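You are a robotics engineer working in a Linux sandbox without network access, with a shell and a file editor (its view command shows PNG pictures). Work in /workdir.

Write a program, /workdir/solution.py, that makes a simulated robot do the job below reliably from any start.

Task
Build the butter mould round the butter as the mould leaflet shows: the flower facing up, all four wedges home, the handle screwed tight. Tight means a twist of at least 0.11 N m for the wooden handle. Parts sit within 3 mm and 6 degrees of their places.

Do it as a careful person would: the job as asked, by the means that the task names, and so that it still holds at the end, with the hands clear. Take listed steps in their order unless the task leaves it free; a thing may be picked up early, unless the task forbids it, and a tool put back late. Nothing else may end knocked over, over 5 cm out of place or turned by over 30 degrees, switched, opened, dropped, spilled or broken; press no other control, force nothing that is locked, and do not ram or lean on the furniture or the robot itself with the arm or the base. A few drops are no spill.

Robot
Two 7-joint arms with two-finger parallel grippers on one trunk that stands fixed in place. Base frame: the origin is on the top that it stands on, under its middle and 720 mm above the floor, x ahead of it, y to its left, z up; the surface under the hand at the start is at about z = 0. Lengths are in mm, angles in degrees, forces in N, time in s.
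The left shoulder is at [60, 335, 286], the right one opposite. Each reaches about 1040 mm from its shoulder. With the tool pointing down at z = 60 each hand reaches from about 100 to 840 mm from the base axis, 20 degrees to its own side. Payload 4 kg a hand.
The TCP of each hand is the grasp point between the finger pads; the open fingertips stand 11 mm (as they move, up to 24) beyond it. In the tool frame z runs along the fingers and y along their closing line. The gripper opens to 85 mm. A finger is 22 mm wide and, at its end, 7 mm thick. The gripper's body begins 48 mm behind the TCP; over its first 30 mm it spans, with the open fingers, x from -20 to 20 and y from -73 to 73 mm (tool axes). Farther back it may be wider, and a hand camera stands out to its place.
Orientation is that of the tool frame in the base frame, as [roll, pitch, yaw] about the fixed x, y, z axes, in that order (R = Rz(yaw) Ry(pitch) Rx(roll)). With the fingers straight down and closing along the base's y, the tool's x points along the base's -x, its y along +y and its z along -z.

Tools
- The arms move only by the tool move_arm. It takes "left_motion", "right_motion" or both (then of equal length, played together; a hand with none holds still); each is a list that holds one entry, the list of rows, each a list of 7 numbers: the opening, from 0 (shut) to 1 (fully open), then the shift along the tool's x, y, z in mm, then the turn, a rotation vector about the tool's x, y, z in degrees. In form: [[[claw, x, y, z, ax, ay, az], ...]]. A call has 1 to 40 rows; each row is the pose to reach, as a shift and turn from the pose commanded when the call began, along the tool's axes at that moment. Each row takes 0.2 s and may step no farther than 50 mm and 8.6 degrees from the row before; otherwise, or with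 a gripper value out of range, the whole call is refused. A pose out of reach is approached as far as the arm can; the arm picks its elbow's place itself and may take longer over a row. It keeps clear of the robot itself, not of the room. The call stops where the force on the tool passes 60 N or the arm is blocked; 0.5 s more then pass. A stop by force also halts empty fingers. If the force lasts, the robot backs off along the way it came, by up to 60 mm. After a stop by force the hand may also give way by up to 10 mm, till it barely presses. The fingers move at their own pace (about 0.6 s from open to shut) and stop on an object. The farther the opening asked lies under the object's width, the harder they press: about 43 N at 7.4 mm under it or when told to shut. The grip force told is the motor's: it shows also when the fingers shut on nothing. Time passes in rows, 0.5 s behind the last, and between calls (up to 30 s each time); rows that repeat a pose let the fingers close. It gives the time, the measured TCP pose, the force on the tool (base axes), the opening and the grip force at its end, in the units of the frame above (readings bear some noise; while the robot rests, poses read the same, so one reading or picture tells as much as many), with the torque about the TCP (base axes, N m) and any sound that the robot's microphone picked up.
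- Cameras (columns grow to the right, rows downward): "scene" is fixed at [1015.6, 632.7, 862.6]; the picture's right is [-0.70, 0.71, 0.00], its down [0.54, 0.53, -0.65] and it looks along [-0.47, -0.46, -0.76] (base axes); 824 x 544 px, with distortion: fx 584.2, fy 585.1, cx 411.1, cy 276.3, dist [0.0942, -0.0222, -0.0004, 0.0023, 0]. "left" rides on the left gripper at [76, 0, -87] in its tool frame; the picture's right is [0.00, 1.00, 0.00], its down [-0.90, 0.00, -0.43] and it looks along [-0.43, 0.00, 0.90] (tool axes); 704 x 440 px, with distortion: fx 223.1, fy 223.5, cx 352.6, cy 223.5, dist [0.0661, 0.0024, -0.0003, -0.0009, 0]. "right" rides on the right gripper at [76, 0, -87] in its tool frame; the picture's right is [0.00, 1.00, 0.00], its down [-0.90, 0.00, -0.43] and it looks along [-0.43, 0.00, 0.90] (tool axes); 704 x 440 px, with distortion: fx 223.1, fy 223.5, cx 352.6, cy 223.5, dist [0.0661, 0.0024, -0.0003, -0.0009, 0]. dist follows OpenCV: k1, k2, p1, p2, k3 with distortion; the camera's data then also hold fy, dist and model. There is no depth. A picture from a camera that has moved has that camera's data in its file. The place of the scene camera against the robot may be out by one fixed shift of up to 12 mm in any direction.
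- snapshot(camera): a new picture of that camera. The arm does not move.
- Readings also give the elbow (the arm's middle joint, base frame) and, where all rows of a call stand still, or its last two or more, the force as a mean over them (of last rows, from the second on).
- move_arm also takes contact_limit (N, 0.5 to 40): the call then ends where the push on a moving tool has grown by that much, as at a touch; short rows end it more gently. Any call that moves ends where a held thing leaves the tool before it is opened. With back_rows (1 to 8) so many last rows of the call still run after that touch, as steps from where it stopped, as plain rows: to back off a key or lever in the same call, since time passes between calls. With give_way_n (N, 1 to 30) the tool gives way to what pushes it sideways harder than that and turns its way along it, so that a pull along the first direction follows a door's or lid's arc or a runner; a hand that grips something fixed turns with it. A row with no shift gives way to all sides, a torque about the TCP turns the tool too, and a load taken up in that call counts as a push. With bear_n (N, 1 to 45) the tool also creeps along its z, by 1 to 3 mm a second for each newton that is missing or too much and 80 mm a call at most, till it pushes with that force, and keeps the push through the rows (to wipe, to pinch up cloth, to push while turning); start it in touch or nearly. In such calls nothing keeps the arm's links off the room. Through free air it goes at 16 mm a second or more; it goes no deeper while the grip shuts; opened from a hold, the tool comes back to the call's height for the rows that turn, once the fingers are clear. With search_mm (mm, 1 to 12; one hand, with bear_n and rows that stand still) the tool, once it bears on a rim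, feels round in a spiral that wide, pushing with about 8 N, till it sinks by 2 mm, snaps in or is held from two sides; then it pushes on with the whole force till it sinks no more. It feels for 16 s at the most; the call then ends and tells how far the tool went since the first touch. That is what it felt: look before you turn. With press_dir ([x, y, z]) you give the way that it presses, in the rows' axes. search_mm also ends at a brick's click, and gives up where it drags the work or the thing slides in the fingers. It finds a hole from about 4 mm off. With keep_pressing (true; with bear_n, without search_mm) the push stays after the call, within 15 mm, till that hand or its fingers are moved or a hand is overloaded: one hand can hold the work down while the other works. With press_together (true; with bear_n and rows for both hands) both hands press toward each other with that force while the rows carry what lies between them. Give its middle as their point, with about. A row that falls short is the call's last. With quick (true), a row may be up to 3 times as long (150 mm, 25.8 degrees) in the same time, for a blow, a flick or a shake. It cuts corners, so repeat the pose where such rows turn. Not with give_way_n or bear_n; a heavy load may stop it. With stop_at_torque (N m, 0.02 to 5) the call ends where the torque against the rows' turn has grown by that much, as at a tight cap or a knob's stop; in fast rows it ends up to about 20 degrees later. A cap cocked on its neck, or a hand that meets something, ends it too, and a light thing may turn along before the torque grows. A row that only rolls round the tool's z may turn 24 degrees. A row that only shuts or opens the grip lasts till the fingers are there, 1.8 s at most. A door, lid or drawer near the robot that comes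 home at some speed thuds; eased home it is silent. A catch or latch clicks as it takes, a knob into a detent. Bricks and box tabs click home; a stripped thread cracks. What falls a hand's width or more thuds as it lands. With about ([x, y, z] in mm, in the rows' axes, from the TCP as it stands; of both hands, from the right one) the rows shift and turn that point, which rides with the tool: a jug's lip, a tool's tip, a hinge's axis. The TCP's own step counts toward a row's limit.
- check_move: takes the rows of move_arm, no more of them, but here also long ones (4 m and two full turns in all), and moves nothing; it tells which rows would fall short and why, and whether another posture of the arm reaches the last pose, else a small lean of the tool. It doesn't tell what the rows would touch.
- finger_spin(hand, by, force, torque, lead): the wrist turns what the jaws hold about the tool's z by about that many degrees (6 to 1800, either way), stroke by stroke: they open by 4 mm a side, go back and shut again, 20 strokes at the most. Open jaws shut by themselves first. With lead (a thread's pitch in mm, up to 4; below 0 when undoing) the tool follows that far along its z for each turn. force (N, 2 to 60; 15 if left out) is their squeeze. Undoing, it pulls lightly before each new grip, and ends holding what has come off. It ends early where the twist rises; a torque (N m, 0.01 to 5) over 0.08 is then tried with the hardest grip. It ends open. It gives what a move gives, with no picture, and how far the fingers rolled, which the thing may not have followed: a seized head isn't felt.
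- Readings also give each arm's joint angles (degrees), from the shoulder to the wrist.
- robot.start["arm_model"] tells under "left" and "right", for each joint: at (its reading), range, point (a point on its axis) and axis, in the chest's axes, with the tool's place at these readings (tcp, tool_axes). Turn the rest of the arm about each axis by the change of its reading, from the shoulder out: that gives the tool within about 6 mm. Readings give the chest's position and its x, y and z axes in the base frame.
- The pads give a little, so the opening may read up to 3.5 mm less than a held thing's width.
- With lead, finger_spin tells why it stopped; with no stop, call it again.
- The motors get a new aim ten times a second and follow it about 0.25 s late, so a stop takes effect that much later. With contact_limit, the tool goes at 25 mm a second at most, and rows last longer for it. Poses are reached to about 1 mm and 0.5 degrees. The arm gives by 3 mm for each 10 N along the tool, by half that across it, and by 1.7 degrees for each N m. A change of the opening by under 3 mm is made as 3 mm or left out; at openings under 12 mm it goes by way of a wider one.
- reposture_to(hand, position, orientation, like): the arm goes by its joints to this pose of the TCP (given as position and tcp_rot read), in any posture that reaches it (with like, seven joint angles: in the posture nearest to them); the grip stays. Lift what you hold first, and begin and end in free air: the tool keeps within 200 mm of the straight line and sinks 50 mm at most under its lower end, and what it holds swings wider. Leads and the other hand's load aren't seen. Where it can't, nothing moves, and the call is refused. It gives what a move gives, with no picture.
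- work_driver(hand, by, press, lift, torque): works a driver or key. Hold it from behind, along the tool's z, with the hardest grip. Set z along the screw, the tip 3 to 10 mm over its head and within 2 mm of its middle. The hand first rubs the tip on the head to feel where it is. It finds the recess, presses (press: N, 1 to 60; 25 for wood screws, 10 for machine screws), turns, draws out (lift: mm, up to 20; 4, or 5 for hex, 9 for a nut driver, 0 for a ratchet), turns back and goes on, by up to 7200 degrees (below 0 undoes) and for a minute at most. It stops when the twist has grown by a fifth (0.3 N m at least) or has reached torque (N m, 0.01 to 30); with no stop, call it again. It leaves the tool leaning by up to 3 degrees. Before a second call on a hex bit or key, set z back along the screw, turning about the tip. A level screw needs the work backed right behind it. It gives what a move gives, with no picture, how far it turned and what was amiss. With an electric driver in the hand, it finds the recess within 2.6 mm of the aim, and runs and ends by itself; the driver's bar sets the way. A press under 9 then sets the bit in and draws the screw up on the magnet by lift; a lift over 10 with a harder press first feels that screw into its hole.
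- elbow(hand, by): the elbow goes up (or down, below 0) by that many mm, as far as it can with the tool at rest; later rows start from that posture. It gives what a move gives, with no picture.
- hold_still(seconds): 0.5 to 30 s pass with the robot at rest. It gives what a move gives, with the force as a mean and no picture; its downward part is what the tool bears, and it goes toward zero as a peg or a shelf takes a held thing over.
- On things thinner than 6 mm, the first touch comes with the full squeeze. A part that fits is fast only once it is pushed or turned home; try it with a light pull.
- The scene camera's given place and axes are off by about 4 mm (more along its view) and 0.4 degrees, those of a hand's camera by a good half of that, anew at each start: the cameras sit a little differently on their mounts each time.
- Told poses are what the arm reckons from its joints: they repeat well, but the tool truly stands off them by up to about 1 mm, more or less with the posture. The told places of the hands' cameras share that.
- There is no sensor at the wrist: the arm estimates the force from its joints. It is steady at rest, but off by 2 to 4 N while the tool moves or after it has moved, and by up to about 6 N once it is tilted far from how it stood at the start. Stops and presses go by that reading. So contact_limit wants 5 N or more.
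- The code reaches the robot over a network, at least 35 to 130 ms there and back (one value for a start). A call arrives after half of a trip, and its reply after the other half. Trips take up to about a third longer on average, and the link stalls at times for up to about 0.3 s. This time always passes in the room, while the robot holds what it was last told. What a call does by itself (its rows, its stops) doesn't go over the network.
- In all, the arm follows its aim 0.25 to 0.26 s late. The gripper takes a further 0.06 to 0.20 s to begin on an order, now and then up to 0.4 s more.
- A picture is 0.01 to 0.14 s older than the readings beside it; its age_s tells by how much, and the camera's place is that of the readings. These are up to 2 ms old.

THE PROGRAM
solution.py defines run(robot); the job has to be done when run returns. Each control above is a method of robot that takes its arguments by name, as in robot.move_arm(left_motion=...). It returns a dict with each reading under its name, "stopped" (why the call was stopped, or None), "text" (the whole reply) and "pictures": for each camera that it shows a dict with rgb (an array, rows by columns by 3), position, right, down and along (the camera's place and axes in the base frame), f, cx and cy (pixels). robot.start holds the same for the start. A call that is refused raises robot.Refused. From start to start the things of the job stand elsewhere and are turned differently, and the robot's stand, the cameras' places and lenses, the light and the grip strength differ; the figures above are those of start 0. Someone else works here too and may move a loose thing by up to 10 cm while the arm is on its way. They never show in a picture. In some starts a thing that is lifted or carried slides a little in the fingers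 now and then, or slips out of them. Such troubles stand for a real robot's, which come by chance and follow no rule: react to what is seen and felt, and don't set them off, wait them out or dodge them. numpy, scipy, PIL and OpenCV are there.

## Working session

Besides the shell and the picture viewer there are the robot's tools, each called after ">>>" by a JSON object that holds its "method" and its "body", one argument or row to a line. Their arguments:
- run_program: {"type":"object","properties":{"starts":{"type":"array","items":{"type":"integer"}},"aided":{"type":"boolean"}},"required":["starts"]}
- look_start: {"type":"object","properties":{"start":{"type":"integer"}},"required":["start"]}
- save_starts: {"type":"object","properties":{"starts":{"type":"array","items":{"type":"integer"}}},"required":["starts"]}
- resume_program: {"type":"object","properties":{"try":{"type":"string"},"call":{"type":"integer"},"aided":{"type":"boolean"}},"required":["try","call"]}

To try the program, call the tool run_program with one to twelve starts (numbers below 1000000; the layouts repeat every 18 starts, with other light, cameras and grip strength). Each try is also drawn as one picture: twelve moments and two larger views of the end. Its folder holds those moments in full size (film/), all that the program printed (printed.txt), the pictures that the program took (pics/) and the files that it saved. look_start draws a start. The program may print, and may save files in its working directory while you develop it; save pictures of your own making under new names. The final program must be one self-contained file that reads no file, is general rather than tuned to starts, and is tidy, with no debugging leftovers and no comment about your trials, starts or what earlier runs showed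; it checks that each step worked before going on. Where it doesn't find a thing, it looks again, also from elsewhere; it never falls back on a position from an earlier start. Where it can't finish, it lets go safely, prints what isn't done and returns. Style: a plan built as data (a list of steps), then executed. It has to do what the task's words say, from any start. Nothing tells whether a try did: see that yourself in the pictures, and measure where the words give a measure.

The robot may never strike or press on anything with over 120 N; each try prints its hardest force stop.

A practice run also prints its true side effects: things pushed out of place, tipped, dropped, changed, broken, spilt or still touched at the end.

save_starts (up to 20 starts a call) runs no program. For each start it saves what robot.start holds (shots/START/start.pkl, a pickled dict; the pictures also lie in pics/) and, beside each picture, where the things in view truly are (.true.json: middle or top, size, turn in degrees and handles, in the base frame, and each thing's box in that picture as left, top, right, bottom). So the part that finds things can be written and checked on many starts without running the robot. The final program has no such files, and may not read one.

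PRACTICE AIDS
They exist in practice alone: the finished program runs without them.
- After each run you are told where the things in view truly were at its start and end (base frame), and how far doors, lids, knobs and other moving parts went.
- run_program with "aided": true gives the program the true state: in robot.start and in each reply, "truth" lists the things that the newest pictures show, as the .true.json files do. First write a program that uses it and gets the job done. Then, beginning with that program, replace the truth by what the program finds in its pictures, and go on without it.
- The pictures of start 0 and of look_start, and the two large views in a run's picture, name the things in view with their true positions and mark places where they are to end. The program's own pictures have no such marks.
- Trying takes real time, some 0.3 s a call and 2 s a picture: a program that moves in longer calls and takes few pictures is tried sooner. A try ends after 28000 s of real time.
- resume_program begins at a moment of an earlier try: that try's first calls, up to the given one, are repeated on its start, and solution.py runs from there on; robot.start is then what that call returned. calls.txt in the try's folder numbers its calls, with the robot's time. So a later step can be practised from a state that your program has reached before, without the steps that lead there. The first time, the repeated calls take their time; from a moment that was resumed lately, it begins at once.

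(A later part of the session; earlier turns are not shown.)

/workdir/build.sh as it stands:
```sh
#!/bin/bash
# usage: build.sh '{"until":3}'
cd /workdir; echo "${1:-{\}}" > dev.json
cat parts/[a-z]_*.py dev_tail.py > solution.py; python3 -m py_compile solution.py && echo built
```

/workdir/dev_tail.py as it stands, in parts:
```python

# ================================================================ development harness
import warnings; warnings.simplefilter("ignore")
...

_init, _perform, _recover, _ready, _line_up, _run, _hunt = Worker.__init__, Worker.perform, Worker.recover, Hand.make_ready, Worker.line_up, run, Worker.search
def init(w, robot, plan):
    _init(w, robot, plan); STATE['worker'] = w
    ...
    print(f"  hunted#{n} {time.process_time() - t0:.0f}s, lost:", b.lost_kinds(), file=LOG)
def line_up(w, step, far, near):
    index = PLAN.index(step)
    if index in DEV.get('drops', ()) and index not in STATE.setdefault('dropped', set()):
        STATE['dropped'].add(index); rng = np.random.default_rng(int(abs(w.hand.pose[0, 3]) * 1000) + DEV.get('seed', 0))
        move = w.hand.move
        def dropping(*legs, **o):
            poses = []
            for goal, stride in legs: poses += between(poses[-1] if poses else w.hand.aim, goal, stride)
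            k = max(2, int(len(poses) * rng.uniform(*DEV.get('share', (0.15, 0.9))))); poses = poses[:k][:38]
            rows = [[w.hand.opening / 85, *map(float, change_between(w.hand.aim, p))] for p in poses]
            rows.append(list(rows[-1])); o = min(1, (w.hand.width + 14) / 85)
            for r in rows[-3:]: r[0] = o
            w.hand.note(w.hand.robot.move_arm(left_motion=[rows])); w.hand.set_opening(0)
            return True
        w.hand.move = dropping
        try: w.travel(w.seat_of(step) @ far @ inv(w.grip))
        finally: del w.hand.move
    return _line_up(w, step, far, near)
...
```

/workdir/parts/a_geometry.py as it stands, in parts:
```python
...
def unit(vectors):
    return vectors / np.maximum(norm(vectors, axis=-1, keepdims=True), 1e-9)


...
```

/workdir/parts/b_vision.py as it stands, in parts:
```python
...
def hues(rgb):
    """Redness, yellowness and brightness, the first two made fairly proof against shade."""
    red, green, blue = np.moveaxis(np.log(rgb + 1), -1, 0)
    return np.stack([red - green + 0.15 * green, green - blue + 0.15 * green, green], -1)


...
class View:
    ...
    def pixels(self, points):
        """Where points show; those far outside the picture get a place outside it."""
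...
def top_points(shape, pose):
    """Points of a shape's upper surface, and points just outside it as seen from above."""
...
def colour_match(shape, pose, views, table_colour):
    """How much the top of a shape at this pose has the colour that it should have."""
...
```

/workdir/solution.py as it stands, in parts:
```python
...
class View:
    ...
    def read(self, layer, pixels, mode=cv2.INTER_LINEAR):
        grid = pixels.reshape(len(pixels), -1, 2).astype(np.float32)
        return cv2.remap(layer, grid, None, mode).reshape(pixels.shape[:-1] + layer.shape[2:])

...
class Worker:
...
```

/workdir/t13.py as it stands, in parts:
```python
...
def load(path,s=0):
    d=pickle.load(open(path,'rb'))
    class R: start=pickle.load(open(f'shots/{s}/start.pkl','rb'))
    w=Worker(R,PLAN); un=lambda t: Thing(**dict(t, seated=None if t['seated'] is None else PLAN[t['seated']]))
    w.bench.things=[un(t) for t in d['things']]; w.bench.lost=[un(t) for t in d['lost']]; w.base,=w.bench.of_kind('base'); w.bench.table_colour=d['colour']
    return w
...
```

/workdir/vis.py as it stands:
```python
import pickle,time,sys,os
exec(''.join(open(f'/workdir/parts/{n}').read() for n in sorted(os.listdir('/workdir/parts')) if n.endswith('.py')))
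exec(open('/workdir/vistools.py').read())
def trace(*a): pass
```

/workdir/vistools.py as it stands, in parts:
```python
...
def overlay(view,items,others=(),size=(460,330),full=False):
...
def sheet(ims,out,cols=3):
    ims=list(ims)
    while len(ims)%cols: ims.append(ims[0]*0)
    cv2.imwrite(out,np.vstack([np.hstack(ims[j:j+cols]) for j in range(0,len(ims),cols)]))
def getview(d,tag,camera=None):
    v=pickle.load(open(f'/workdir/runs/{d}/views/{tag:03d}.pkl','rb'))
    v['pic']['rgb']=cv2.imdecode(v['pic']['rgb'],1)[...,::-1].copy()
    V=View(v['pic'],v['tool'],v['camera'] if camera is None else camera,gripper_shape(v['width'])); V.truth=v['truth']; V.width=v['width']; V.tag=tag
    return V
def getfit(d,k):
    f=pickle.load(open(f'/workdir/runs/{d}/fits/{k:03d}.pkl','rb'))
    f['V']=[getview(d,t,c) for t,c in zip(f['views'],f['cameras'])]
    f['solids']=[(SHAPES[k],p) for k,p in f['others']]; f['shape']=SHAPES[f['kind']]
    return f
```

>>> {"method": "run_program", "body": {
  "starts": [30,31,32,33,36,37],
  "aided": true
}}

```text
start 30: the program crashed; ended at 0 s after 0 calls; force stops 0; side effects: none; picture: runs/046_start30/film.png
truly, at the start (base frame, mm): mould end middle [487.0, -44.0, 46.0], turned 174.0 degrees; mould side middle [606.0, -56.0, 43.0], turned 84.0 degrees; mould end middle [427.0, -38.0, 46.0], turned 174.0 degrees; mould side middle [546.0, -50.0, 43.0], turned 84.0 degrees; locking wedge middle [615.0, 396.0, 47.0], turned 90.0 degrees; locking wedge middle [615.0, 442.0, 47.0], turned 90.0 degrees; locking wedge middle [615.0, 488.0, 47.0], turned 90.0 degrees; locking wedge middle [615.0, 534.0, 47.0], turned 90.0 degrees; flower plate middle [576.0, 683.0, 8.0], turned -121.0 degrees; cold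 butter block middle [518.0, 465.0, 29.0], turned 180.0 degrees; mould lid middle [518.0, 550.0, 32.0], turned 180.0 degrees; wooden handle middle [328.0, 483.0, 17.0], turned 56.0 degrees; mould leaflet middle [249.0, 239.0, 133.0], turned 94.0 degrees; mould base middle [500.0, 200.0, 15.0], turned 90.0 degrees; butter board middle [510.0, 465.0, 21.0], turned 90.0 degrees; mould wall board middle [521.0, -48.0, 5.0], turned 84.0 degrees
truly, at the end (base frame, mm): mould end middle [487.0, -44.0, 46.0], turned 174.0 degrees; mould side middle [606.0, -56.0, 43.0], turned 84.0 degrees; mould end middle [427.0, -38.0, 46.0], turned 174.0 degrees; mould side middle [546.0, -50.0, 43.0], turned 84.0 degrees; locking wedge middle [615.0, 396.0, 47.0], turned 90.0 degrees; locking wedge middle [615.0, 442.0, 47.0], turned 90.0 degrees; locking wedge middle [615.0, 488.0, 47.0], turned 90.0 degrees; locking wedge middle [615.0, 534.0, 47.0], turned 90.0 degrees; flower plate middle [576.0, 683.0, 8.0], turned -121.0 degrees; cold butter block middle [518.0, 465.0, 29.0], turned 180.0 degrees; mould lid middle [518.0, 550.0, 32.0], turned 180.0 degrees; wooden handle middle [328.0, 483.0, 17.0], turned 56.0 degrees; mould leaflet middle [249.0, 239.0, 133.0], turned 94.0 degrees; mould base middle [500.0, 200.0, 15.0], turned 90.0 degrees; butter board middle [510.0, 465.0, 21.0], turned 90.0 degrees; mould wall board middle [521.0, -48.0, 5.0], turned 84.0 degrees
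Traceback (most recent call last):
  File "solution.py", line 1872
    rng = np.random.default_rng(int(abs(w.hand.pose[0, 3]) * 1000) + DEV.get('seed', 0))
IndentationError: unexpected indent

start 31: the program crashed; ended at 0 s after 0 calls; force stops 0; side effects: none; picture: runs/046_start31/film.png
truly, at the start (base frame, mm): mould end middle [474.0, -59.0, 46.0], turned -179.0 degrees; mould side middle [594.0, -58.0, 43.0], turned 91.0 degrees; mould end middle [414.0, -60.0, 46.0], turned -179.0 degrees; mould side middle [534.0, -58.0, 43.0], turned 91.0 degrees; locking wedge middle [615.0, 396.0, 47.0], turned 90.0 degrees; locking wedge middle [615.0, 442.0, 47.0], turned 90.0 degrees; locking wedge middle [615.0, 488.0, 47.0], turned 90.0 degrees; locking wedge middle [615.0, 534.0, 47.0], turned 90.0 degrees; flower plate middle [518.0, 380.0, 18.0], turned 180.0 degrees; cold butter block middle [518.0, 465.0, 29.0], turned 180.0 degrees; mould lid middle [518.0, 550.0, 32.0], turned 180.0 degrees; wooden handle middle [349.0, 436.0, 17.0], turned 92.0 degrees; mould wall board middle [509.0, -59.0, 5.0], turned 91.0 degrees; mould leaflet middle [253.0, 215.0, 133.0], turned 87.0 degrees; butter board middle [510.0, 465.0, 21.0], turned 90.0 degrees; mould base middle [500.0, 200.0, 15.0], turned 90.0 degrees
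truly, at the end (base frame, mm): mould end middle [474.0, -59.0, 46.0], turned -179.0 degrees; mould side middle [594.0, -58.0, 43.0], turned 91.0 degrees; mould end middle [414.0, -60.0, 46.0], turned -179.0 degrees; mould side middle [534.0, -58.0, 43.0], turned 91.0 degrees; locking wedge middle [615.0, 396.0, 47.0], turned 90.0 degrees; locking wedge middle [615.0, 442.0, 47.0], turned 90.0 degrees; locking wedge middle [615.0, 488.0, 47.0], turned 90.0 degrees; locking wedge middle [615.0, 534.0, 47.0], turned 90.0 degrees; flower plate middle [518.0, 380.0, 18.0], turned 180.0 degrees; cold butter block middle [518.0, 465.0, 29.0], turned 180.0 degrees; mould lid middle [518.0, 550.0, 32.0], turned 180.0 degrees; wooden handle middle [349.0, 436.0, 17.0], turned 92.0 degrees; mould wall board middle [509.0, -59.0, 5.0], turned 91.0 degrees; mould leaflet middle [253.0, 215.0, 133.0], turned 87.0 degrees; butter board middle [510.0, 465.0, 21.0], turned 90.0 degrees; mould base middle [500.0, 200.0, 15.0], turned 90.0 degrees
Traceback (most recent call last):
  File "solution.py", line 1872
    rng = np.random.default_rng(int(abs(w.hand.pose[0, 3]) * 1000) + DEV.get('seed', 0))
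IndentationError: unexpected indent

start 32: the program crashed; ended at 0 s after 0 calls; force stops 0; side effects: none; picture: runs/046_start32/film.png
truly, at the start (base frame, mm): mould end middle [474.0, -62.0, 46.0], turned 174.0 degrees; mould side middle [594.0, -74.0, 43.0], turned 84.0 degrees; mould end middle [415.0, -56.0, 46.0], turned 174.0 degrees; mould side middle [534.0, -68.0, 43.0], turned 84.0 degrees; locking wedge middle [615.0, 396.0, 47.0], turned 90.0 degrees; locking wedge middle [615.0, 442.0, 47.0], turned 90.0 degrees; locking wedge middle [615.0, 488.0, 47.0], turned 90.0 degrees; locking wedge middle [615.0, 534.0, 47.0], turned 90.0 degrees; flower plate middle [665.0, 243.0, 8.0], turned -85.0 degrees; cold butter block middle [518.0, 465.0, 29.0], turned 180.0 degrees; mould lid middle [518.0, 550.0, 32.0], turned 180.0 degrees; wooden handle middle [504.0, 659.0, 17.0], turned 95.0 degrees; mould wall board middle [509.0, -65.0, 5.0], turned 84.0 degrees; mould leaflet middle [252.0, 237.0, 133.0], turned 89.0 degrees; mould base middle [500.0, 200.0, 15.0], turned 90.0 degrees; butter board middle [510.0, 465.0, 21.0], turned 90.0 degrees
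truly, at the end (base frame, mm): mould end middle [474.0, -62.0, 46.0], turned 174.0 degrees; mould side middle [594.0, -74.0, 43.0], turned 84.0 degrees; mould end middle [415.0, -56.0, 46.0], turned 174.0 degrees; mould side middle [534.0, -68.0, 43.0], turned 84.0 degrees; locking wedge middle [615.0, 396.0, 47.0], turned 90.0 degrees; locking wedge middle [615.0, 442.0, 47.0], turned 90.0 degrees; locking wedge middle [615.0, 488.0, 47.0], turned 90.0 degrees; locking wedge middle [615.0, 534.0, 47.0], turned 90.0 degrees; flower plate middle [665.0, 243.0, 8.0], turned -85.0 degrees; cold butter block middle [518.0, 465.0, 29.0], turned 180.0 degrees; mould lid middle [518.0, 550.0, 32.0], turned 180.0 degrees; wooden handle middle [504.0, 659.0, 17.0], turned 95.0 degrees; mould wall board middle [509.0, -65.0, 5.0], turned 84.0 degrees; mould leaflet middle [252.0, 237.0, 133.0], turned 89.0 degrees; mould base middle [500.0, 200.0, 15.0], turned 90.0 degrees; butter board middle [510.0, 465.0, 21.0], turned 90.0 degrees
Traceback (most recent call last):
  File "solution.py", line 1872
    rng = np.random.default_rng(int(abs(w.hand.pose[0, 3]) * 1000) + DEV.get('seed', 0))
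IndentationError: unexpected indent

start 33: the program crashed; ended at 0 s after 0 calls; force stops 0; side effects: none; picture: runs/046_start33/film.png
truly, at the start (base frame, mm): mould end middle [471.0, -70.0, 46.0], turned 173.0 degrees; mould side middle [591.0, -83.0, 43.0], turned 83.0 degrees; mould end middle [412.0, -63.0, 46.0], turned 173.0 degrees; mould side middle [531.0, -77.0, 43.0], turned 83.0 degrees; locking wedge middle [614.0, 379.0, 47.0], turned 88.0 degrees; locking wedge middle [616.0, 425.0, 47.0], turned 88.0 degrees; locking wedge middle [617.0, 471.0, 47.0], turned 88.0 degrees; locking wedge middle [618.0, 517.0, 47.0], turned 88.0 degrees; flower plate middle [517.0, 366.0, 18.0], turned 178.0 degrees; cold butter block middle [519.0, 451.0, 29.0], turned 178.0 degrees; mould lid middle [522.0, 535.0, 32.0], turned 178.0 degrees; wooden handle middle [427.0, 394.0, 27.0], turned 3.0 degrees; butter board middle [511.0, 451.0, 21.0], turned 88.0 degrees; mould wall board middle [506.0, -74.0, 5.0], turned 83.0 degrees; mould base middle [500.0, 200.0, 15.0], turned 90.0 degrees; mould leaflet middle [243.0, 216.0, 133.0], turned 86.0 degrees
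truly, at the end (base frame, mm): mould end middle [471.0, -70.0, 46.0], turned 173.0 degrees; mould side middle [591.0, -83.0, 43.0], turned 83.0 degrees; mould end middle [412.0, -63.0, 46.0], turned 173.0 degrees; mould side middle [531.0, -77.0, 43.0], turned 83.0 degrees; locking wedge middle [614.0, 379.0, 47.0], turned 88.0 degrees; locking wedge middle [616.0, 425.0, 47.0], turned 88.0 degrees; locking wedge middle [617.0, 471.0, 47.0], turned 88.0 degrees; locking wedge middle [618.0, 517.0, 47.0], turned 88.0 degrees; flower plate middle [517.0, 366.0, 18.0], turned 178.0 degrees; cold butter block middle [519.0, 451.0, 29.0], turned 178.0 degrees; mould lid middle [522.0, 535.0, 32.0], turned 178.0 degrees; wooden handle middle [427.0, 394.0, 27.0], turned 3.0 degrees; butter board middle [511.0, 451.0, 21.0], turned 88.0 degrees; mould wall board middle [506.0, -74.0, 5.0], turned 83.0 degrees; mould base middle [500.0, 200.0, 15.0], turned 90.0 degrees; mould leaflet middle [243.0, 216.0, 133.0], turned 86.0 degrees
Traceback (most recent call last):
  File "solution.py", line 1872
    rng = np.random.default_rng(int(abs(w.hand.pose[0, 3]) * 1000) + DEV.get('seed', 0))
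IndentationError: unexpected indent

start 36: the program crashed; ended at 0 s after 0 calls; force stops 0; side effects: none; picture: runs/046_start36/film.png
truly, at the start (base frame, mm): mould end middle [483.0, -60.0, 46.0], turned 164.0 degrees; mould side middle [598.0, -92.0, 43.0], turned 74.0 degrees; mould end middle [425.0, -43.0, 46.0], turned 164.0 degrees; mould side middle [541.0, -76.0, 43.0], turned 74.0 degrees; locking wedge middle [609.0, 394.0, 47.0], turned 92.0 degrees; locking wedge middle [607.0, 440.0, 47.0], turned 92.0 degrees; locking wedge middle [605.0, 486.0, 47.0], turned 92.0 degrees; locking wedge middle [604.0, 532.0, 47.0], turned 92.0 degrees; flower plate middle [365.0, 507.0, 16.0], turned -97.0 degrees; cold butter block middle [509.0, 459.0, 29.0], turned -178.0 degrees; mould lid middle [506.0, 544.0, 32.0], turned -178.0 degrees; wooden handle middle [619.0, 345.0, 27.0], turned 100.0 degrees; butter board middle [501.0, 459.0, 21.0], turned 92.0 degrees; mould wall board middle [517.0, -69.0, 5.0], turned 74.0 degrees; mould base middle [500.0, 200.0, 15.0], turned 90.0 degrees; mould leaflet middle [246.0, 214.0, 133.0], turned 90.0 degrees
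truly, at the end (base frame, mm): mould end middle [483.0, -60.0, 46.0], turned 164.0 degrees; mould side middle [598.0, -92.0, 43.0], turned 74.0 degrees; mould end middle [425.0, -43.0, 46.0], turned 164.0 degrees; mould side middle [541.0, -76.0, 43.0], turned 74.0 degrees; locking wedge middle [609.0, 394.0, 47.0], turned 92.0 degrees; locking wedge middle [607.0, 440.0, 47.0], turned 92.0 degrees; locking wedge middle [605.0, 486.0, 47.0], turned 92.0 degrees; locking wedge middle [604.0, 532.0, 47.0], turned 92.0 degrees; flower plate middle [365.0, 507.0, 16.0], turned -97.0 degrees; cold butter block middle [509.0, 459.0, 29.0], turned -178.0 degrees; mould lid middle [506.0, 544.0, 32.0], turned -178.0 degrees; wooden handle middle [619.0, 345.0, 27.0], turned 100.0 degrees; butter board middle [501.0, 459.0, 21.0], turned 92.0 degrees; mould wall board middle [517.0, -69.0, 5.0], turned 74.0 degrees; mould base middle [500.0, 200.0, 15.0], turned 90.0 degrees; mould leaflet middle [246.0, 214.0, 133.0], turned 90.0 degrees
Traceback (most recent call last):
  File "solution.py", line 1872
    rng = np.random.default_rng(int(abs(w.hand.pose[0, 3]) * 1000) + DEV.get('seed', 0))
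IndentationError: unexpected indent

start 37: the program crashed; ended at 0 s after 0 calls; force stops 0; side effects: none; picture: runs/046_start37/film.png
truly, at the start (base frame, mm): mould end middle [484.0, -59.0, 46.0], turned -175.0 degrees; mould side middle [604.0, -50.0, 43.0], turned 95.0 degrees; mould end middle [424.0, -64.0, 46.0], turned -175.0 degrees; mould side middle [544.0, -54.0, 43.0], turned 95.0 degrees; locking wedge middle [615.0, 396.0, 47.0], turned 90.0 degrees; locking wedge middle [615.0, 442.0, 47.0], turned 90.0 degrees; locking wedge middle [615.0, 488.0, 47.0], turned 90.0 degrees; locking wedge middle [615.0, 534.0, 47.0], turned 90.0 degrees; flower plate middle [650.0, 277.0, 8.0], turned 70.0 degrees; cold butter block middle [518.0, 465.0, 29.0], turned 180.0 degrees; mould lid middle [518.0, 550.0, 32.0], turned 180.0 degrees; wooden handle middle [473.0, 610.0, 17.0], turned -104.0 degrees; mould leaflet middle [245.0, 237.0, 133.0], turned 92.0 degrees; butter board middle [510.0, 465.0, 21.0], turned 90.0 degrees; mould base middle [500.0, 200.0, 15.0], turned 90.0 degrees; mould wall board middle [519.0, -56.0, 5.0], turned 95.0 degrees
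truly, at the end (base frame, mm): mould end middle [484.0, -59.0, 46.0], turned -175.0 degrees; mould side middle [604.0, -50.0, 43.0], turned 95.0 degrees; mould end middle [424.0, -64.0, 46.0], turned -175.0 degrees; mould side middle [544.0, -54.0, 43.0], turned 95.0 degrees; locking wedge middle [615.0, 396.0, 47.0], turned 90.0 degrees; locking wedge middle [615.0, 442.0, 47.0], turned 90.0 degrees; locking wedge middle [615.0, 488.0, 47.0], turned 90.0 degrees; locking wedge middle [615.0, 534.0, 47.0], turned 90.0 degrees; flower plate middle [650.0, 277.0, 8.0], turned 70.0 degrees; cold butter block middle [518.0, 465.0, 29.0], turned 180.0 degrees; mould lid middle [518.0, 550.0, 32.0], turned 180.0 degrees; wooden handle middle [473.0, 610.0, 17.0], turned -104.0 degrees; mould leaflet middle [245.0, 237.0, 133.0], turned 92.0 degrees; butter board middle [510.0, 465.0, 21.0], turned 90.0 degrees; mould base middle [500.0, 200.0, 15.0], turned 90.0 degrees; mould wall board middle [519.0, -56.0, 5.0], turned 95.0 degrees
Traceback (most recent call last):
  File "solution.py", line 1872
    rng = np.random.default_rng(int(abs(w.hand.pose[0, 3]) * 1000) + DEV.get('seed', 0))
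IndentationError: unexpected indent
```

```bash
cd /workdir; python3 - <<'E'
bad=open('dev_tail.py').read()
s=open('runs/045_start24/solution.py').read(); s='\n\n'+s[s.index('# ================================================================ development harness'):]
new=bad[:bad.index('Worker.set_down = set_down\n')+len('Worker.set_down = set_down\n')]
assert new.startswith('def drop_on_way')
a,b=s.index("def line_up(w, step, far, near):"),s.index("\nWorker.__init__, Worker.perform")+1
open('dev_tail.py','w').write(s[:a]+new+s[b:])
E
wc -l dev_tail.py; ./build.sh '{"patience":14,"draws":4,"most":5,"odds":0.8,"kinds":["handle"],"seed":4,"share":[0.15,0.95]}'; python3 -c "import runpy; print(runpy.run_path('solution.py')['run'])"; rm -f log.txt residuals.txt; rm -rf runs/046_*
```

```text
159 dev_tail.py
built
<function run at 0x7f4ea07c0540>
```

>>> {"method": "run_program", "body": {
  "starts": [30,31,32,33,36,37],
  "aided": true
}}

```text
start 30: the program ran to its end; ended at 1042 s after 536 calls; force stops 0; side effects: none; picture: runs/047_start30/film.png
truly, at the start (base frame, mm): mould end middle [487.0, -44.0, 46.0], turned 174.0 degrees; mould side middle [606.0, -56.0, 43.0], turned 84.0 degrees; mould end middle [427.0, -38.0, 46.0], turned 174.0 degrees; mould side middle [546.0, -50.0, 43.0], turned 84.0 degrees; locking wedge middle [615.0, 396.0, 47.0], turned 90.0 degrees; locking wedge middle [615.0, 442.0, 47.0], turned 90.0 degrees; locking wedge middle [615.0, 488.0, 47.0], turned 90.0 degrees; locking wedge middle [615.0, 534.0, 47.0], turned 90.0 degrees; flower plate middle [576.0, 683.0, 8.0], turned -121.0 degrees; cold butter block middle [518.0, 465.0, 29.0], turned 180.0 degrees; mould lid middle [518.0, 550.0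, 32.0], turned 180.0 degrees; wooden handle middle [328.0, 483.0, 17.0], turned 56.0 degrees; mould leaflet middle [249.0, 239.0, 133.0], turned 94.0 degrees; mould base middle [500.0, 200.0, 15.0], turned 90.0 degrees; butter board middle [510.0, 465.0, 21.0], turned 90.0 degrees; mould wall board middle [521.0, -48.0, 5.0], turned 84.0 degrees
truly, at the end (base frame, mm): mould end middle [500.0, 260.0, 60.0], turned -91.0 degrees; mould side middle [536.0, 199.0, 63.0], turned 90.0 degrees; mould end middle [499.0, 139.0, 60.0], turned -90.0 degrees; mould side middle [464.0, 199.0, 63.0], turned 90.0 degrees; locking wedge middle [551.0, 259.0, 80.0], turned 89.0 degrees; locking wedge middle [550.0, 140.0, 80.0], turned 90.0 degrees; locking wedge middle [449.0, 260.0, 80.0], turned 89.0 degrees; locking wedge middle [449.0, 140.0, 80.0], turned 89.0 degrees; mould lid middle [499.0, 199.0, 105.0], turned 89.0 degrees; wooden handle middle [499.0, 199.0, 140.0], turned -40.0 degrees; butter board middle [510.0, 465.0, 21.0], turned 90.0 degrees; mould leaflet middle [249.0, 238.0, 133.0], turned 94.0 degrees; mould base middle [500.0, 200.0, 15.0], turned 90.0 degrees
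Setback: the lid has slipped.
Setback: the handle has slipped.
Setback: the handle has slipped.
Setback: the handle has slipped.
Setback: the handle has slipped.
Setback: the handle has slipped.
The mould is built.
cpu 144 calls 536

start 31: the program ran to its end; ended at 1616 s after 594 calls; force stops 0; side effects: none; picture: runs/047_start31/film.png
truly, at the start (base frame, mm): mould end middle [474.0, -59.0, 46.0], turned -179.0 degrees; mould side middle [594.0, -58.0, 43.0], turned 91.0 degrees; mould end middle [414.0, -60.0, 46.0], turned -179.0 degrees; mould side middle [534.0, -58.0, 43.0], turned 91.0 degrees; locking wedge middle [615.0, 396.0, 47.0], turned 90.0 degrees; locking wedge middle [615.0, 442.0, 47.0], turned 90.0 degrees; locking wedge middle [615.0, 488.0, 47.0], turned 90.0 degrees; locking wedge middle [615.0, 534.0, 47.0], turned 90.0 degrees; flower plate middle [518.0, 380.0, 18.0], turned 180.0 degrees; cold butter block middle [518.0, 465.0, 29.0], turned 180.0 degrees; mould lid middle [518.0, 550.0, 32.0], turned 180.0 degrees; wooden handle middle [349.0, 436.0, 17.0], turned 92.0 degrees; mould wall board middle [509.0, -59.0, 5.0], turned 91.0 degrees; mould leaflet middle [253.0, 215.0, 133.0], turned 87.0 degrees; butter board middle [510.0, 465.0, 21.0], turned 90.0 degrees; mould base middle [500.0, 200.0, 15.0], turned 90.0 degrees
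truly, at the end (base frame, mm): mould end middle [501.0, 259.0, 60.0], turned -90.0 degrees; mould side middle [537.0, 198.0, 63.0], turned 90.0 degrees; mould end middle [501.0, 139.0, 60.0], turned -90.0 degrees; mould side middle [465.0, 199.0, 63.0], turned 90.0 degrees; locking wedge middle [551.0, 259.0, 80.0], turned 90.0 degrees; locking wedge middle [551.0, 139.0, 80.0], turned 90.0 degrees; locking wedge middle [451.0, 260.0, 80.0], turned 90.0 degrees; locking wedge middle [451.0, 139.0, 80.0], turned 89.0 degrees; mould lid middle [502.0, 199.0, 105.0], turned 90.0 degrees; mould leaflet middle [253.0, 213.0, 133.0], turned 86.0 degrees; butter board middle [510.0, 465.0, 21.0], turned 90.0 degrees; mould base middle [500.0, 200.0, 15.0], turned 90.0 degrees
Setback: the wedge is not where it was.
Setback: the handle has slipped.
Setback: the handle has not been found.
Setback: the handle has not been found.
Setback: the handle has not been found.
Setback: the handle has not been found.
Setback: the handle has not been found.
Setback: the handle has not been found.
Setback: the handle has not been found.
Setback: the handle has not been found.
Setback: the handle has not been found.
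Setback: the handle has not been found.
Setback: the handle has not been found.
Setback: the handle has not been found.
Setback: the handle has not been found.
cpu 1859 calls 594

start 32: the program ran to its end; ended at 1027 s after 534 calls; force stops 0; side effects: none; picture: runs/047_start32/film.png
truly, at the start (base frame, mm): mould end middle [474.0, -62.0, 46.0], turned 174.0 degrees; mould side middle [594.0, -74.0, 43.0], turned 84.0 degrees; mould end middle [415.0, -56.0, 46.0], turned 174.0 degrees; mould side middle [534.0, -68.0, 43.0], turned 84.0 degrees; locking wedge middle [615.0, 396.0, 47.0], turned 90.0 degrees; locking wedge middle [615.0, 442.0, 47.0], turned 90.0 degrees; locking wedge middle [615.0, 488.0, 47.0], turned 90.0 degrees; locking wedge middle [615.0, 534.0, 47.0], turned 90.0 degrees; flower plate middle [665.0, 243.0, 8.0], turned -85.0 degrees; cold butter block middle [518.0, 465.0, 29.0], turned 180.0 degrees; mould lid middle [518.0, 550.0, 32.0], turned 180.0 degrees; wooden handle middle [504.0, 659.0, 17.0], turned 95.0 degrees; mould wall board middle [509.0, -65.0, 5.0], turned 84.0 degrees; mould leaflet middle [252.0, 237.0, 133.0], turned 89.0 degrees; mould base middle [500.0, 200.0, 15.0], turned 90.0 degrees; butter board middle [510.0, 465.0, 21.0], turned 90.0 degrees
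truly, at the end (base frame, mm): mould end middle [501.0, 260.0, 60.0], turned -90.0 degrees; mould side middle [536.0, 200.0, 63.0], turned 90.0 degrees; mould end middle [500.0, 140.0, 60.0], turned -90.0 degrees; mould side middle [464.0, 200.0, 63.0], turned 90.0 degrees; locking wedge middle [552.0, 260.0, 80.0], turned 89.0 degrees; locking wedge middle [550.0, 139.0, 80.0], turned 89.0 degrees; locking wedge middle [450.0, 260.0, 80.0], turned 89.0 degrees; locking wedge middle [449.0, 140.0, 80.0], turned 89.0 degrees; mould lid middle [500.0, 200.0, 105.0], turned 89.0 degrees; wooden handle middle [499.0, 200.0, 140.0], turned 40.0 degrees; butter board middle [510.0, 465.0, 21.0], turned 90.0 degrees; mould leaflet middle [252.0, 237.0, 133.0], turned 89.0 degrees; mould base middle [500.0, 200.0, 15.0], turned 90.0 degrees
Setback: the side has slipped.
Setback: the side has slipped.
Setback: the handle has slipped.
Setback: the handle has slipped.
Setback: the handle has slipped.
Setback: the handle has slipped.
The mould is built.
cpu 145 calls 534

start 33: the program ran to its end; ended at 1005 s after 538 calls; force stops 0; side effects: none; picture: runs/047_start33/film.png
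truly, at the start (base frame, mm): mould end middle [471.0, -70.0, 46.0], turned 173.0 degrees; mould side middle [591.0, -83.0, 43.0], turned 83.0 degrees; mould end middle [412.0, -63.0, 46.0], turned 173.0 degrees; mould side middle [531.0, -77.0, 43.0], turned 83.0 degrees; locking wedge middle [614.0, 379.0, 47.0], turned 88.0 degrees; locking wedge middle [616.0, 425.0, 47.0], turned 88.0 degrees; locking wedge middle [617.0, 471.0, 47.0], turned 88.0 degrees; locking wedge middle [618.0, 517.0, 47.0], turned 88.0 degrees; flower plate middle [517.0, 366.0, 18.0], turned 178.0 degrees; cold butter block middle [519.0, 451.0, 29.0], turned 178.0 degrees; mould lid middle [522.0, 535.0, 32.0], turned 178.0 degrees; wooden handle middle [427.0, 394.0, 27.0], turned 3.0 degrees; butter board middle [511.0, 451.0, 21.0], turned 88.0 degrees; mould wall board middle [506.0, -74.0, 5.0], turned 83.0 degrees; mould base middle [500.0, 200.0, 15.0], turned 90.0 degrees; mould leaflet middle [243.0, 216.0, 133.0], turned 86.0 degrees
truly, at the end (base frame, mm): mould end middle [501.0, 260.0, 60.0], turned -91.0 degrees; mould side middle [537.0, 200.0, 63.0], turned 90.0 degrees; mould end middle [501.0, 140.0, 60.0], turned -91.0 degrees; mould side middle [464.0, 201.0, 63.0], turned 90.0 degrees; locking wedge middle [551.0, 259.0, 80.0], turned 89.0 degrees; locking wedge middle [551.0, 140.0, 80.0], turned 89.0 degrees; locking wedge middle [450.0, 261.0, 80.0], turned 89.0 degrees; locking wedge middle [450.0, 141.0, 80.0], turned 89.0 degrees; mould lid middle [501.0, 201.0, 105.0], turned 89.0 degrees; wooden handle middle [501.0, 201.0, 140.0], turned -170.0 degrees; butter board middle [511.0, 451.0, 21.0], turned 88.0 degrees; mould base middle [500.0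, 200.0, 15.0], turned 90.0 degrees; mould leaflet middle [243.0, 216.0, 133.0], turned 86.0 degrees
Setback: the right end does not go into its place.
Setback: the handle has slipped.
Setback: the handle has slipped.
Setback: the handle has slipped.
Setback: the handle has slipped.
Setback: the handle has slipped.
The mould is built.
cpu 125 calls 538

start 36: the program ran to its end; ended at 980 s after 502 calls; force stops 0; side effects: none; picture: runs/047_start36/film.png
truly, at the start (base frame, mm): mould end middle [483.0, -60.0, 46.0], turned 164.0 degrees; mould side middle [598.0, -92.0, 43.0], turned 74.0 degrees; mould end middle [425.0, -43.0, 46.0], turned 164.0 degrees; mould side middle [541.0, -76.0, 43.0], turned 74.0 degrees; locking wedge middle [609.0, 394.0, 47.0], turned 92.0 degrees; locking wedge middle [607.0, 440.0, 47.0], turned 92.0 degrees; locking wedge middle [605.0, 486.0, 47.0], turned 92.0 degrees; locking wedge middle [604.0, 532.0, 47.0], turned 92.0 degrees; flower plate middle [365.0, 507.0, 16.0], turned -97.0 degrees; cold butter block middle [509.0, 459.0, 29.0], turned -178.0 degrees; mould lid middle [506.0, 544.0, 32.0], turned -178.0 degrees; wooden handle middle [619.0, 345.0, 27.0], turned 100.0 degrees; butter board middle [501.0, 459.0, 21.0], turned 92.0 degrees; mould wall board middle [517.0, -69.0, 5.0], turned 74.0 degrees; mould base middle [500.0, 200.0, 15.0], turned 90.0 degrees; mould leaflet middle [246.0, 214.0, 133.0], turned 90.0 degrees
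truly, at the end (base frame, mm): mould end middle [500.0, 140.0, 60.0], turned -90.0 degrees; mould side middle [537.0, 199.0, 63.0], turned 89.0 degrees; mould end middle [501.0, 260.0, 60.0], turned -90.0 degrees; mould side middle [464.0, 199.0, 63.0], turned 90.0 degrees; locking wedge middle [552.0, 259.0, 80.0], turned 89.0 degrees; locking wedge middle [551.0, 139.0, 80.0], turned 89.0 degrees; locking wedge middle [450.0, 260.0, 80.0], turned 89.0 degrees; locking wedge middle [449.0, 140.0, 80.0], turned 89.0 degrees; mould lid middle [501.0, 199.0, 105.0], turned 89.0 degrees; wooden handle middle [501.0, 199.0, 140.0], turned 86.0 degrees; butter board middle [501.0, 459.0, 21.0], turned 92.0 degrees; mould base middle [500.0, 200.0, 15.0], turned 90.0 degrees; mould leaflet middle [246.0, 214.0, 133.0], turned 90.0 degrees
Setback: the handle has slipped.
Setback: the handle has slipped.
Setback: the handle has slipped.
Setback: the handle has slipped.
Setback: the handle has slipped.
The mould is built.
cpu 121 calls 502

start 37: the program ran to its end; ended at 945 s after 497 calls; force stops 0; side effects: none; picture: runs/047_start37/film.png
truly, at the start (base frame, mm): mould end middle [484.0, -59.0, 46.0], turned -175.0 degrees; mould side middle [604.0, -50.0, 43.0], turned 95.0 degrees; mould end middle [424.0, -64.0, 46.0], turned -175.0 degrees; mould side middle [544.0, -54.0, 43.0], turned 95.0 degrees; locking wedge middle [615.0, 396.0, 47.0], turned 90.0 degrees; locking wedge middle [615.0, 442.0, 47.0], turned 90.0 degrees; locking wedge middle [615.0, 488.0, 47.0], turned 90.0 degrees; locking wedge middle [615.0, 534.0, 47.0], turned 90.0 degrees; flower plate middle [650.0, 277.0, 8.0], turned 70.0 degrees; cold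 butter block middle [518.0, 465.0, 29.0], turned 180.0 degrees; mould lid middle [518.0, 550.0, 32.0], turned 180.0 degrees; wooden handle middle [473.0, 610.0, 17.0], turned -104.0 degrees; mould leaflet middle [245.0, 237.0, 133.0], turned 92.0 degrees; butter board middle [510.0, 465.0, 21.0], turned 90.0 degrees; mould base middle [500.0, 200.0, 15.0], turned 90.0 degrees; mould wall board middle [519.0, -56.0, 5.0], turned 95.0 degrees
truly, at the end (base frame, mm): mould end middle [501.0, 260.0, 60.0], turned -90.0 degrees; mould side middle [537.0, 201.0, 63.0], turned 90.0 degrees; mould end middle [500.0, 140.0, 60.0], turned -91.0 degrees; mould side middle [464.0, 202.0, 63.0], turned 90.0 degrees; locking wedge middle [551.0, 260.0, 80.0], turned 89.0 degrees; locking wedge middle [551.0, 140.0, 80.0], turned 89.0 degrees; locking wedge middle [450.0, 260.0, 80.0], turned 90.0 degrees; locking wedge middle [449.0, 141.0, 80.0], turned 89.0 degrees; mould lid middle [501.0, 201.0, 105.0], turned 89.0 degrees; wooden handle middle [501.0, 201.0, 140.0], turned 7.0 degrees; butter board middle [510.0, 465.0, 21.0], turned 90.0 degrees; mould leaflet middle [245.0, 237.0, 133.0], turned 92.0 degrees; mould base middle [500.0, 200.0, 15.0], turned 90.0 degrees
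Setback: the near left wedge does not go into its place.
Setback: the handle is not where it was.
Setback: the handle has slipped.
Setback: the handle has slipped.
The mould is built.
cpu 105 calls 497
```

```bash
cd /workdir; python3 ev.py 047_start31 047_start33 047_start37 047_start30 047_start32 047_start36| grep -E "#####|!" | cut -c1-420; python3 - <<'E'
from vis import *
import glob
tags=[int(f[-7:-4]) for f in sorted(glob.glob('runs/047_start31/views/*.pkl'))]
last=None
for t in tags:
    tr=pickle.load(open(f'runs/047_start31/views/{t:03d}.pkl','rb'))['truth']; h=[(e['centre'],e['tilt']) for e in tr if 'handle' in e['name']][-1:]
    if h!=last and t>280: print(t,h,end='; ')
    last=h
E
```

```text
##### 047_start31
[9 near right wedge @219] g !wedge is not where it was@224 <wedge 614 535 10 0 0 -2 e2.6 q.69> @242 g 
[11 handle @278] g !handle has slipped@290 LOST  ['handle'] ?handle e1.2 q.40 LOST  ['handle'] @308 LOST  ['handle'] LOST  ['handle'] !handle has not been found@341 LOST  ['handle'] LOST  ['handle'] @353 LOST  ['handle'] LOST  ['handle'] !handle has not been found@387 LOST  ['handle'] ?handle e1.5 q.40 LOST  ['handle'] @406 LOST  ['handle'] LOST  ['handle'] !handle has not been found@440 LOST  ['handle'] LOST  ['hand
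##### 047_start33
[1 right end @47] g !right end does not go into its place@74 @89 g 
[11 handle @309] g g !handle has slipped@325 <handle 501 451 25 0 87 153 e1.2 q.82> @343 g !handle has slipped@356 <handle 533 523 61 -180 0 -50 e0.7 q.62> @375 g !handle has slipped@388 <handle 496 466 23 0 84 101 e1.3 q.76> @407 g !handle has slipped@420 <handle 503 469 24 0 85 94 e1.2 q.74> @439 g g !handle has slipped@472 <handle 485 513 9 0 0 0 e1.0 q.78> @491 g 
##### 047_start37
[8 near left wedge @209] g !near left wedge does not go into its place@236 @251 g 
[11 handle @307] g g g !handle is not where it was@339 <handle 481 558 25 0 86 -65 e1.5 q.60> @358 g !handle has slipped@373 <handle 491 538 25 0 86 -73 e1.1 q.64> @393 g !handle has slipped@408 <handle 501 518 25 0 85 -74 e0.5 q.67> @428 g g 
##### 047_start30
[10 lid @245] g !lid has slipped@255 <lid 508 365 10 0 0 -51 e1.3 q.79> @273 g 
[11 handle @291] g !handle has slipped@304 <handle 370 468 15 0 85 122 e1.5 q.68> @324 g !handle has slipped@337 <handle 446 511 11 1 1 0 e1.3 q.84> @356 g !handle has slipped@367 <handle 446 510 11 0 0 0 e1.7 q.77> @385 g !handle has slipped@396 <handle 490 318 53 180 0 48 e1.2 q.65> @414 g !handle has slipped@425 <handle 487 501 63 -180 0 -74 e1.4 q.62> @443 g g g 
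##### 047_start32
[4 near side @107] g !side has slipped@117 <side 532 -73 10 0 0 81 e0.6 q.71> @136 g 
[5 far side @166] g !side has slipped@176 <side 592 -75 10 0 0 86 e0.5 q.63> @196 g 
[11 handle @324] g !handle has slipped@337 <handle 577 623 15 0 86 -153 e0.3 q.64> @355 g !handle has slipped@367 <handle 540 549 23 0 84 154 e1.7 q.61> @387 g !handle has slipped@402 <handle 525 564 27 -180 89 -21 e0.5 q.60> @421 g !handle has slipped@434 <handle 460 704 15 0 85 -116 e0.7 q.64> @453 g g g 
##### 047_start36
[11 handle @272] g !handle has slipped@284 <handle 509 479 24 0 86 -34 e1.1 q.59> @302 g !handle has slipped@314 <handle 530 495 25 0 86 -37 e0.6 q.62> @333 g !handle has slipped@345 ?handle e66.9 q.05 LOST  ['handle'] <handle 401 496 24 0 85 35 e1.0 q.70> @371 g !handle has slipped@383 <handle 484 501 26 0 89 114 e0.7 q.71> @401 g !handle has slipped@414 <handle 488 499 24 0 85 115 e1.2 q.65> @433 g g 
295 [([247.0, 446.0, 17.0], 86)]; 
```

```bash
cd /workdir; grep -E "suspect: handle" runs/047_start31/log.txt | cut -c1-170; n=$(grep -m1 "suspect: handle" runs/047_start31/log.txt | sed 's/.*fit#//'); python3 - <<E
from vis import *
import glob
tags=[int(f[-7:-4]) for f in sorted(glob.glob('runs/047_start31/views/*.pkl'))]
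f=getfit('047_start31',$n); ims=[overlay(v,[(f['shape'],f['pose'])],f['solids'],(400,260),False) for v in f['V']]
ims+=[overlay(getview('047_start31',t),[],size=(400,260),full=True) for t in [t for t in tags if t>290][:3]]
sheet(ims,'v/h.png',3)
E
```

```text
  suspect: handle[220.95 447.06  15.34  76.32  66.82  73.02] terr=1.2 q=0.40 l=75 n=208 [220.12 447.57  14.85  78.17  65.52  74.06]  fit#123
  suspect: handle[220.4  446.65  15.    78.56  63.55  75.54] terr=1.5 q=0.40 l=74 n=205 [219.91 447.02  14.41  78.59  63.99  75.15]  fit#124
  suspect: handle[220.86 447.12  15.6   71.08  74.48  67.26] terr=1.3 q=0.39 l=73 n=205 [220.13 447.22  14.97  71.98  75.3   67.79]  fit#125
  suspect: handle[220.85 446.91  15.54 -65.39  78.62 -69.97] terr=1.2 q=0.40 l=75 n=212 [219.96 447.4   14.79 -65.96  77.95 -71.24]  fit#126
```

View /workdir/v/h.png

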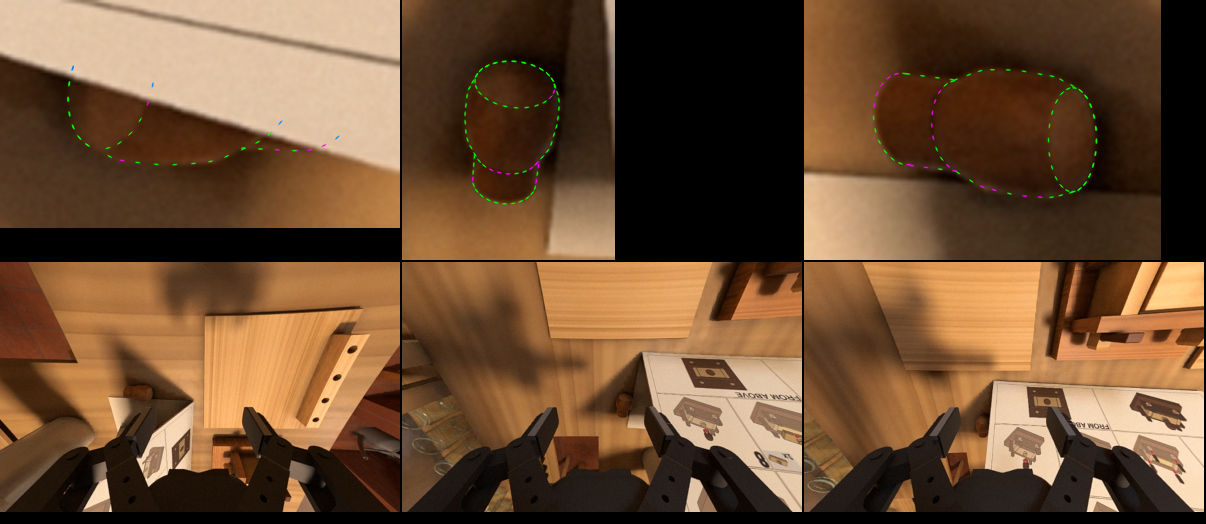

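```bash
cd /workdir; cat > t30.py <<'E'
from vis import *
import glob
for d,ns in (('047_start31',(123,124)),('047_start33',None)):
  st=pickle.load(open(sorted(glob.glob(f'runs/{d}/state*.pkl'))[0],'rb')); tc=st['colour']
  for n in ns or [int(f[-7:-4]) for f in sorted(glob.glob(f'runs/{d}/fits/*.pkl')) if (lambda r:r['kind']=='handle' and r['tag']=='suspect')(pickle.load(open(f,'rb')))][:2]:
    f=getfit(d,n); inner,outer=top_points(f['shape'],f['pose'])
    for v in f['V']:
        H=[np.median(hues(v.read(v.image,v.pixels(p)))-tc,0).round(2) for p in (inner,outer)]
        print(d,n,*H,round(float((unit(v.camera[:3,3]-inner)[:,2]**4).mean()),2),round(float(colour_match(f['shape'],f['pose'],[v],tc)),2))
E
python3 t30.py; awk '/step 1 right end/{c++} c==1' runs/047_start33/log.txt | head -48 | grep -v "look$" | sed -E 's/j7=[^ ]* [^]]*\]//' | cut -c1-215 | tail -n +8
```

```text
047_start31 123 [-0.16 -0.28  0.58] [-0.16 -0.28  0.56] 0.38 0.02
047_start31 123 [ 0.14  0.34 -1.29] [-0.02  0.07 -1.08] 0.44 0.01
047_start31 123 [ 0.13  0.38 -1.21] [-0.    0.04 -0.93] 0.55 0.01
047_start31 124 [-0.17 -0.29  0.52] [-0.17 -0.29  0.41] 0.38 0.01
047_start31 124 [ 0.13  0.3  -1.22] [-0.01  0.06 -0.94] 0.44 0.02
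047_start31 124 [ 0.16  0.34 -1.14] [-0.    0.03 -0.88] 0.55 0.02
047_start33 144 [ 0.14  0.23 -0.1 ] [0.   0.07 0.13] 0.77 0.62
047_start33 144 [ 0.1   0.16 -0.46] [0.   0.04 0.18] 0.78 0.39
047_start33 144 [ 0.14  0.21 -0.05] [0.   0.01 0.26] 0.77 0.58
047_start33 146 [ 0.14  0.22 -0.05] [0.01 0.07 0.09] 0.78 0.68
047_start33 146 [ 0.08  0.11 -0.62] [0.01 0.05 0.22] 0.8 0.32
047_start33 146 [ 0.06 -0.04  0.1 ] [0.01 0.02 0.24] 0.79 0.15
#54 t=121.5 move 1  p=[412.2 -63.5 73.5] r=[179.9 0.1 -96.3] F=[-0.3 -2.9 0.2] w=16.0 g=32.9  
#55 t=122.9 move 4  p=[412.6 -63.4 87.8] r=[180.0 0.1 -96.3] F=[-0.6 -0.9 -2.0] w=16.0 g=32.9  
#56 t=127.1 move 18  p=[500.3 139.7 120.9] r=[179.8 0.1 -0.1] F=[-0.1 -0.9 -0.9] w=16.0 g=33.0  
  held: end[500.16 139.48  57.92  -0.2   -0.05  -0.1 ] terr=0.6 q=0.86 l=86 n=72 [501.01 139.82  57.98  -0.32  -0.    -0.17] 0.86 [ 0.93 -0.43 -0.21 -0.28 -0.12  0.07]  fit#9
  base: base[500.69 199.73   0.11  -0.01   0.03  -0.12] terr=0.8 q=0.81 l=81 n=268 [500.79 200.2   -0.06  -0.     0.03  -0.09]  fit#10
#58 t=129.4 move 7 {'contact_limit': 8} p=[500.2 140.1 96.4] r=[179.8 0.1 -0.1] F=[-1.0 -1.4 -0.7] w=16.0 g=32.8  
  held: end[500.91 140.22  33.48  -0.32  -0.    -0.17] terr=1.4 q=0.81 l=81 n=73 [500.65 140.06  33.9   -0.37   0.15  -0.26] 0.81 [-0.1   0.13 -0.75 -0.11 -0.43  0.09]  fit#11
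  base: base[500.79 200.2   -0.06  -0.     0.03  -0.09] terr=0.8 q=0.79 l=79 n=254 [500.8  200.11  -0.09  -0.     0.04  -0.04]  fit#12
#60 t=133.1 move 15 {'contact_limit': 6} p=[500.4 139.9 87.6] r=[179.8 0.1 -0.1] F=[-1.5 -1.6 0.0] w=16.0 g=32.6  stopped in row 15 (left hand): the force on the tool changed by as much as was asked; the commanded p
  down: [ 0.07 -0.25  1.19 -0.37  0.12 -0.22] 
#61 t=134.7 move 5  p=[500.1 139.6 100.1] r=[-179.8 -0.2 -0.1] F=[-1.0 -0.7 -0.1] w=16.0 g=32.7  
#62 t=135.8 move 3  p=[499.9 139.8 120.2] r=[-179.9 -0.2 -0.1] F=[-0.6 0.8 -0.3] w=16.0 g=32.8  
  held: end[500.67 140.09  57.71  -0.07  -0.15  -0.26] terr=1.3 q=0.85 l=85 n=72 [500.86 139.96  57.74  -0.06  -0.05  -0.25] 0.86 [ 0.25  0.17  0.28 -0.03  0.07 -0.04]  fit#13
  base: base[500.8  200.11  -0.09  -0.     0.04  -0.04] terr=0.8 q=0.81 l=81 n=269 [500.85 200.11  -0.29  -0.     0.05  -0.07]  fit#14
#64 t=138.1 move 7 {'contact_limit': 8} p=[500.1 139.9 96.5] r=[-179.8 -0.1 0.2] F=[-1.1 -0.4 -0.4] w=16.0 g=33.1  
  held: end[500.95 140.17  34.04   0.04   0.05   0.05] terr=1.8 q=0.81 l=81 n=71 [500.42 140.08  34.2    0.05   0.2    0.13] 0.82 [-0.41  0.12 -0.31 -0.01 -0.33 -0.11]  fit#15
  base: base[500.85 200.11  -0.29  -0.     0.05  -0.07] terr=0.9 q=0.81 l=81 n=254 [500.63 200.07  -0.16   0.01   0.04  -0.04]  fit#16
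#66 t=141.9 move 15 {'contact_limit': 6} p=[500.8 139.9 87.7] r=[-179.8 0.0 0.2] F=[-1.8 -0.6 1.2] w=16.0 g=33.1  stopped in row 15 (left hand): the force on the tool changed by as much as was asked; the commanded p
  down: [-0.4  -0.38  1.58  0.04  0.25  0.17] 
#67 t=143.5 move 5  p=[501.3 140.8 100.1] r=[-179.8 -0.1 0.2] F=[-0.5 -1.7 -0.6] w=16.0 g=32.8  
#68 t=144.6 move 3  p=[500.1 139.6 120.0] r=[-179.8 -0.1 0.2] F=[-1.8 -1.1 -0.6] w=16.0 g=33.0  
  held: end[500.42 139.78  57.7    0.05   0.2    0.13] terr=1.3 q=0.85 l=85 n=71 [500.94 139.91  57.65   0.02   0.21   0.16] 0.85 [ 0.56 -0.15  0.02 -0.04 -0.02 -0.03]  fit#17
  base: base[500.63 200.07  -0.16   0.01   0.04  -0.04] terr=0.7 q=0.80 l=80 n=269 [501.   200.02  -0.38   0.01   0.04  -0.08]  fit#18
#70 t=146.8 move 7 {'contact_limit': 8} p=[499.8 139.7 95.6] r=[-179.8 -0.1 -0.3] F=[-0.6 0.1 -2.0] w=16.0 g=33.0  
  held: end[500.64 140.    33.25   0.02   0.21  -0.34] terr=1.1 q=0.80 l=80 n=72 [500.59 140.02  33.58   0.02   0.26  -0.33] 0.80 [ 0.   -0.03 -0.46 -0.01 -0.14 -0.01]  fit#19
  base: base[501.   200.02  -0.38   0.01   0.04  -0.08] terr=1.1 q=0.80 l=80 n=254 [500.99 200.12  -0.05   0.01   0.04  -0.04]  fit#20
#72 t=150.1 move 13 {'contact_limit': 6} p=[500.0 139.3 87.8] r=[-179.8 -0.1 -0.3] F=[-1.1 0.7 0.9] w=16.0 g=33.1  stopped in row 12 (left hand): the force on the tool changed by as much as was asked; the commanded 
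  down: [ 0.33 -0.09  1.84  0.    0.21 -0.28] 
#73 t=151.6 move 5  p=[499.1 139.9 100.5] r=[179.9 -0.5 0.2] F=[-0.8 -0.3 -1.0] w=16.0 g=32.9  
#74 t=152.4 move 1  p=[498.9 139.9 100.1] r=[179.9 -0.5 0.2] F=[-1.0 -0.3 -0.9] w=16.0 g=33.5  
  SETBACK the right end does not go into its place (resume at call 74) cpu 49
#75 t=153.3 move 2  p=[499.0 139.9 100.2] r=[179.9 -0.5 0.2] F=[-1.0 -0.3 -1.0] w=16.0 g=32.7  
#76 t=161.4 move 33  p=[516.5 669.0 162.0] r=[-179.8 -0.8 36.3] F=[-1.2 0.2 -0.4] w=16.0 g=32.7  
```

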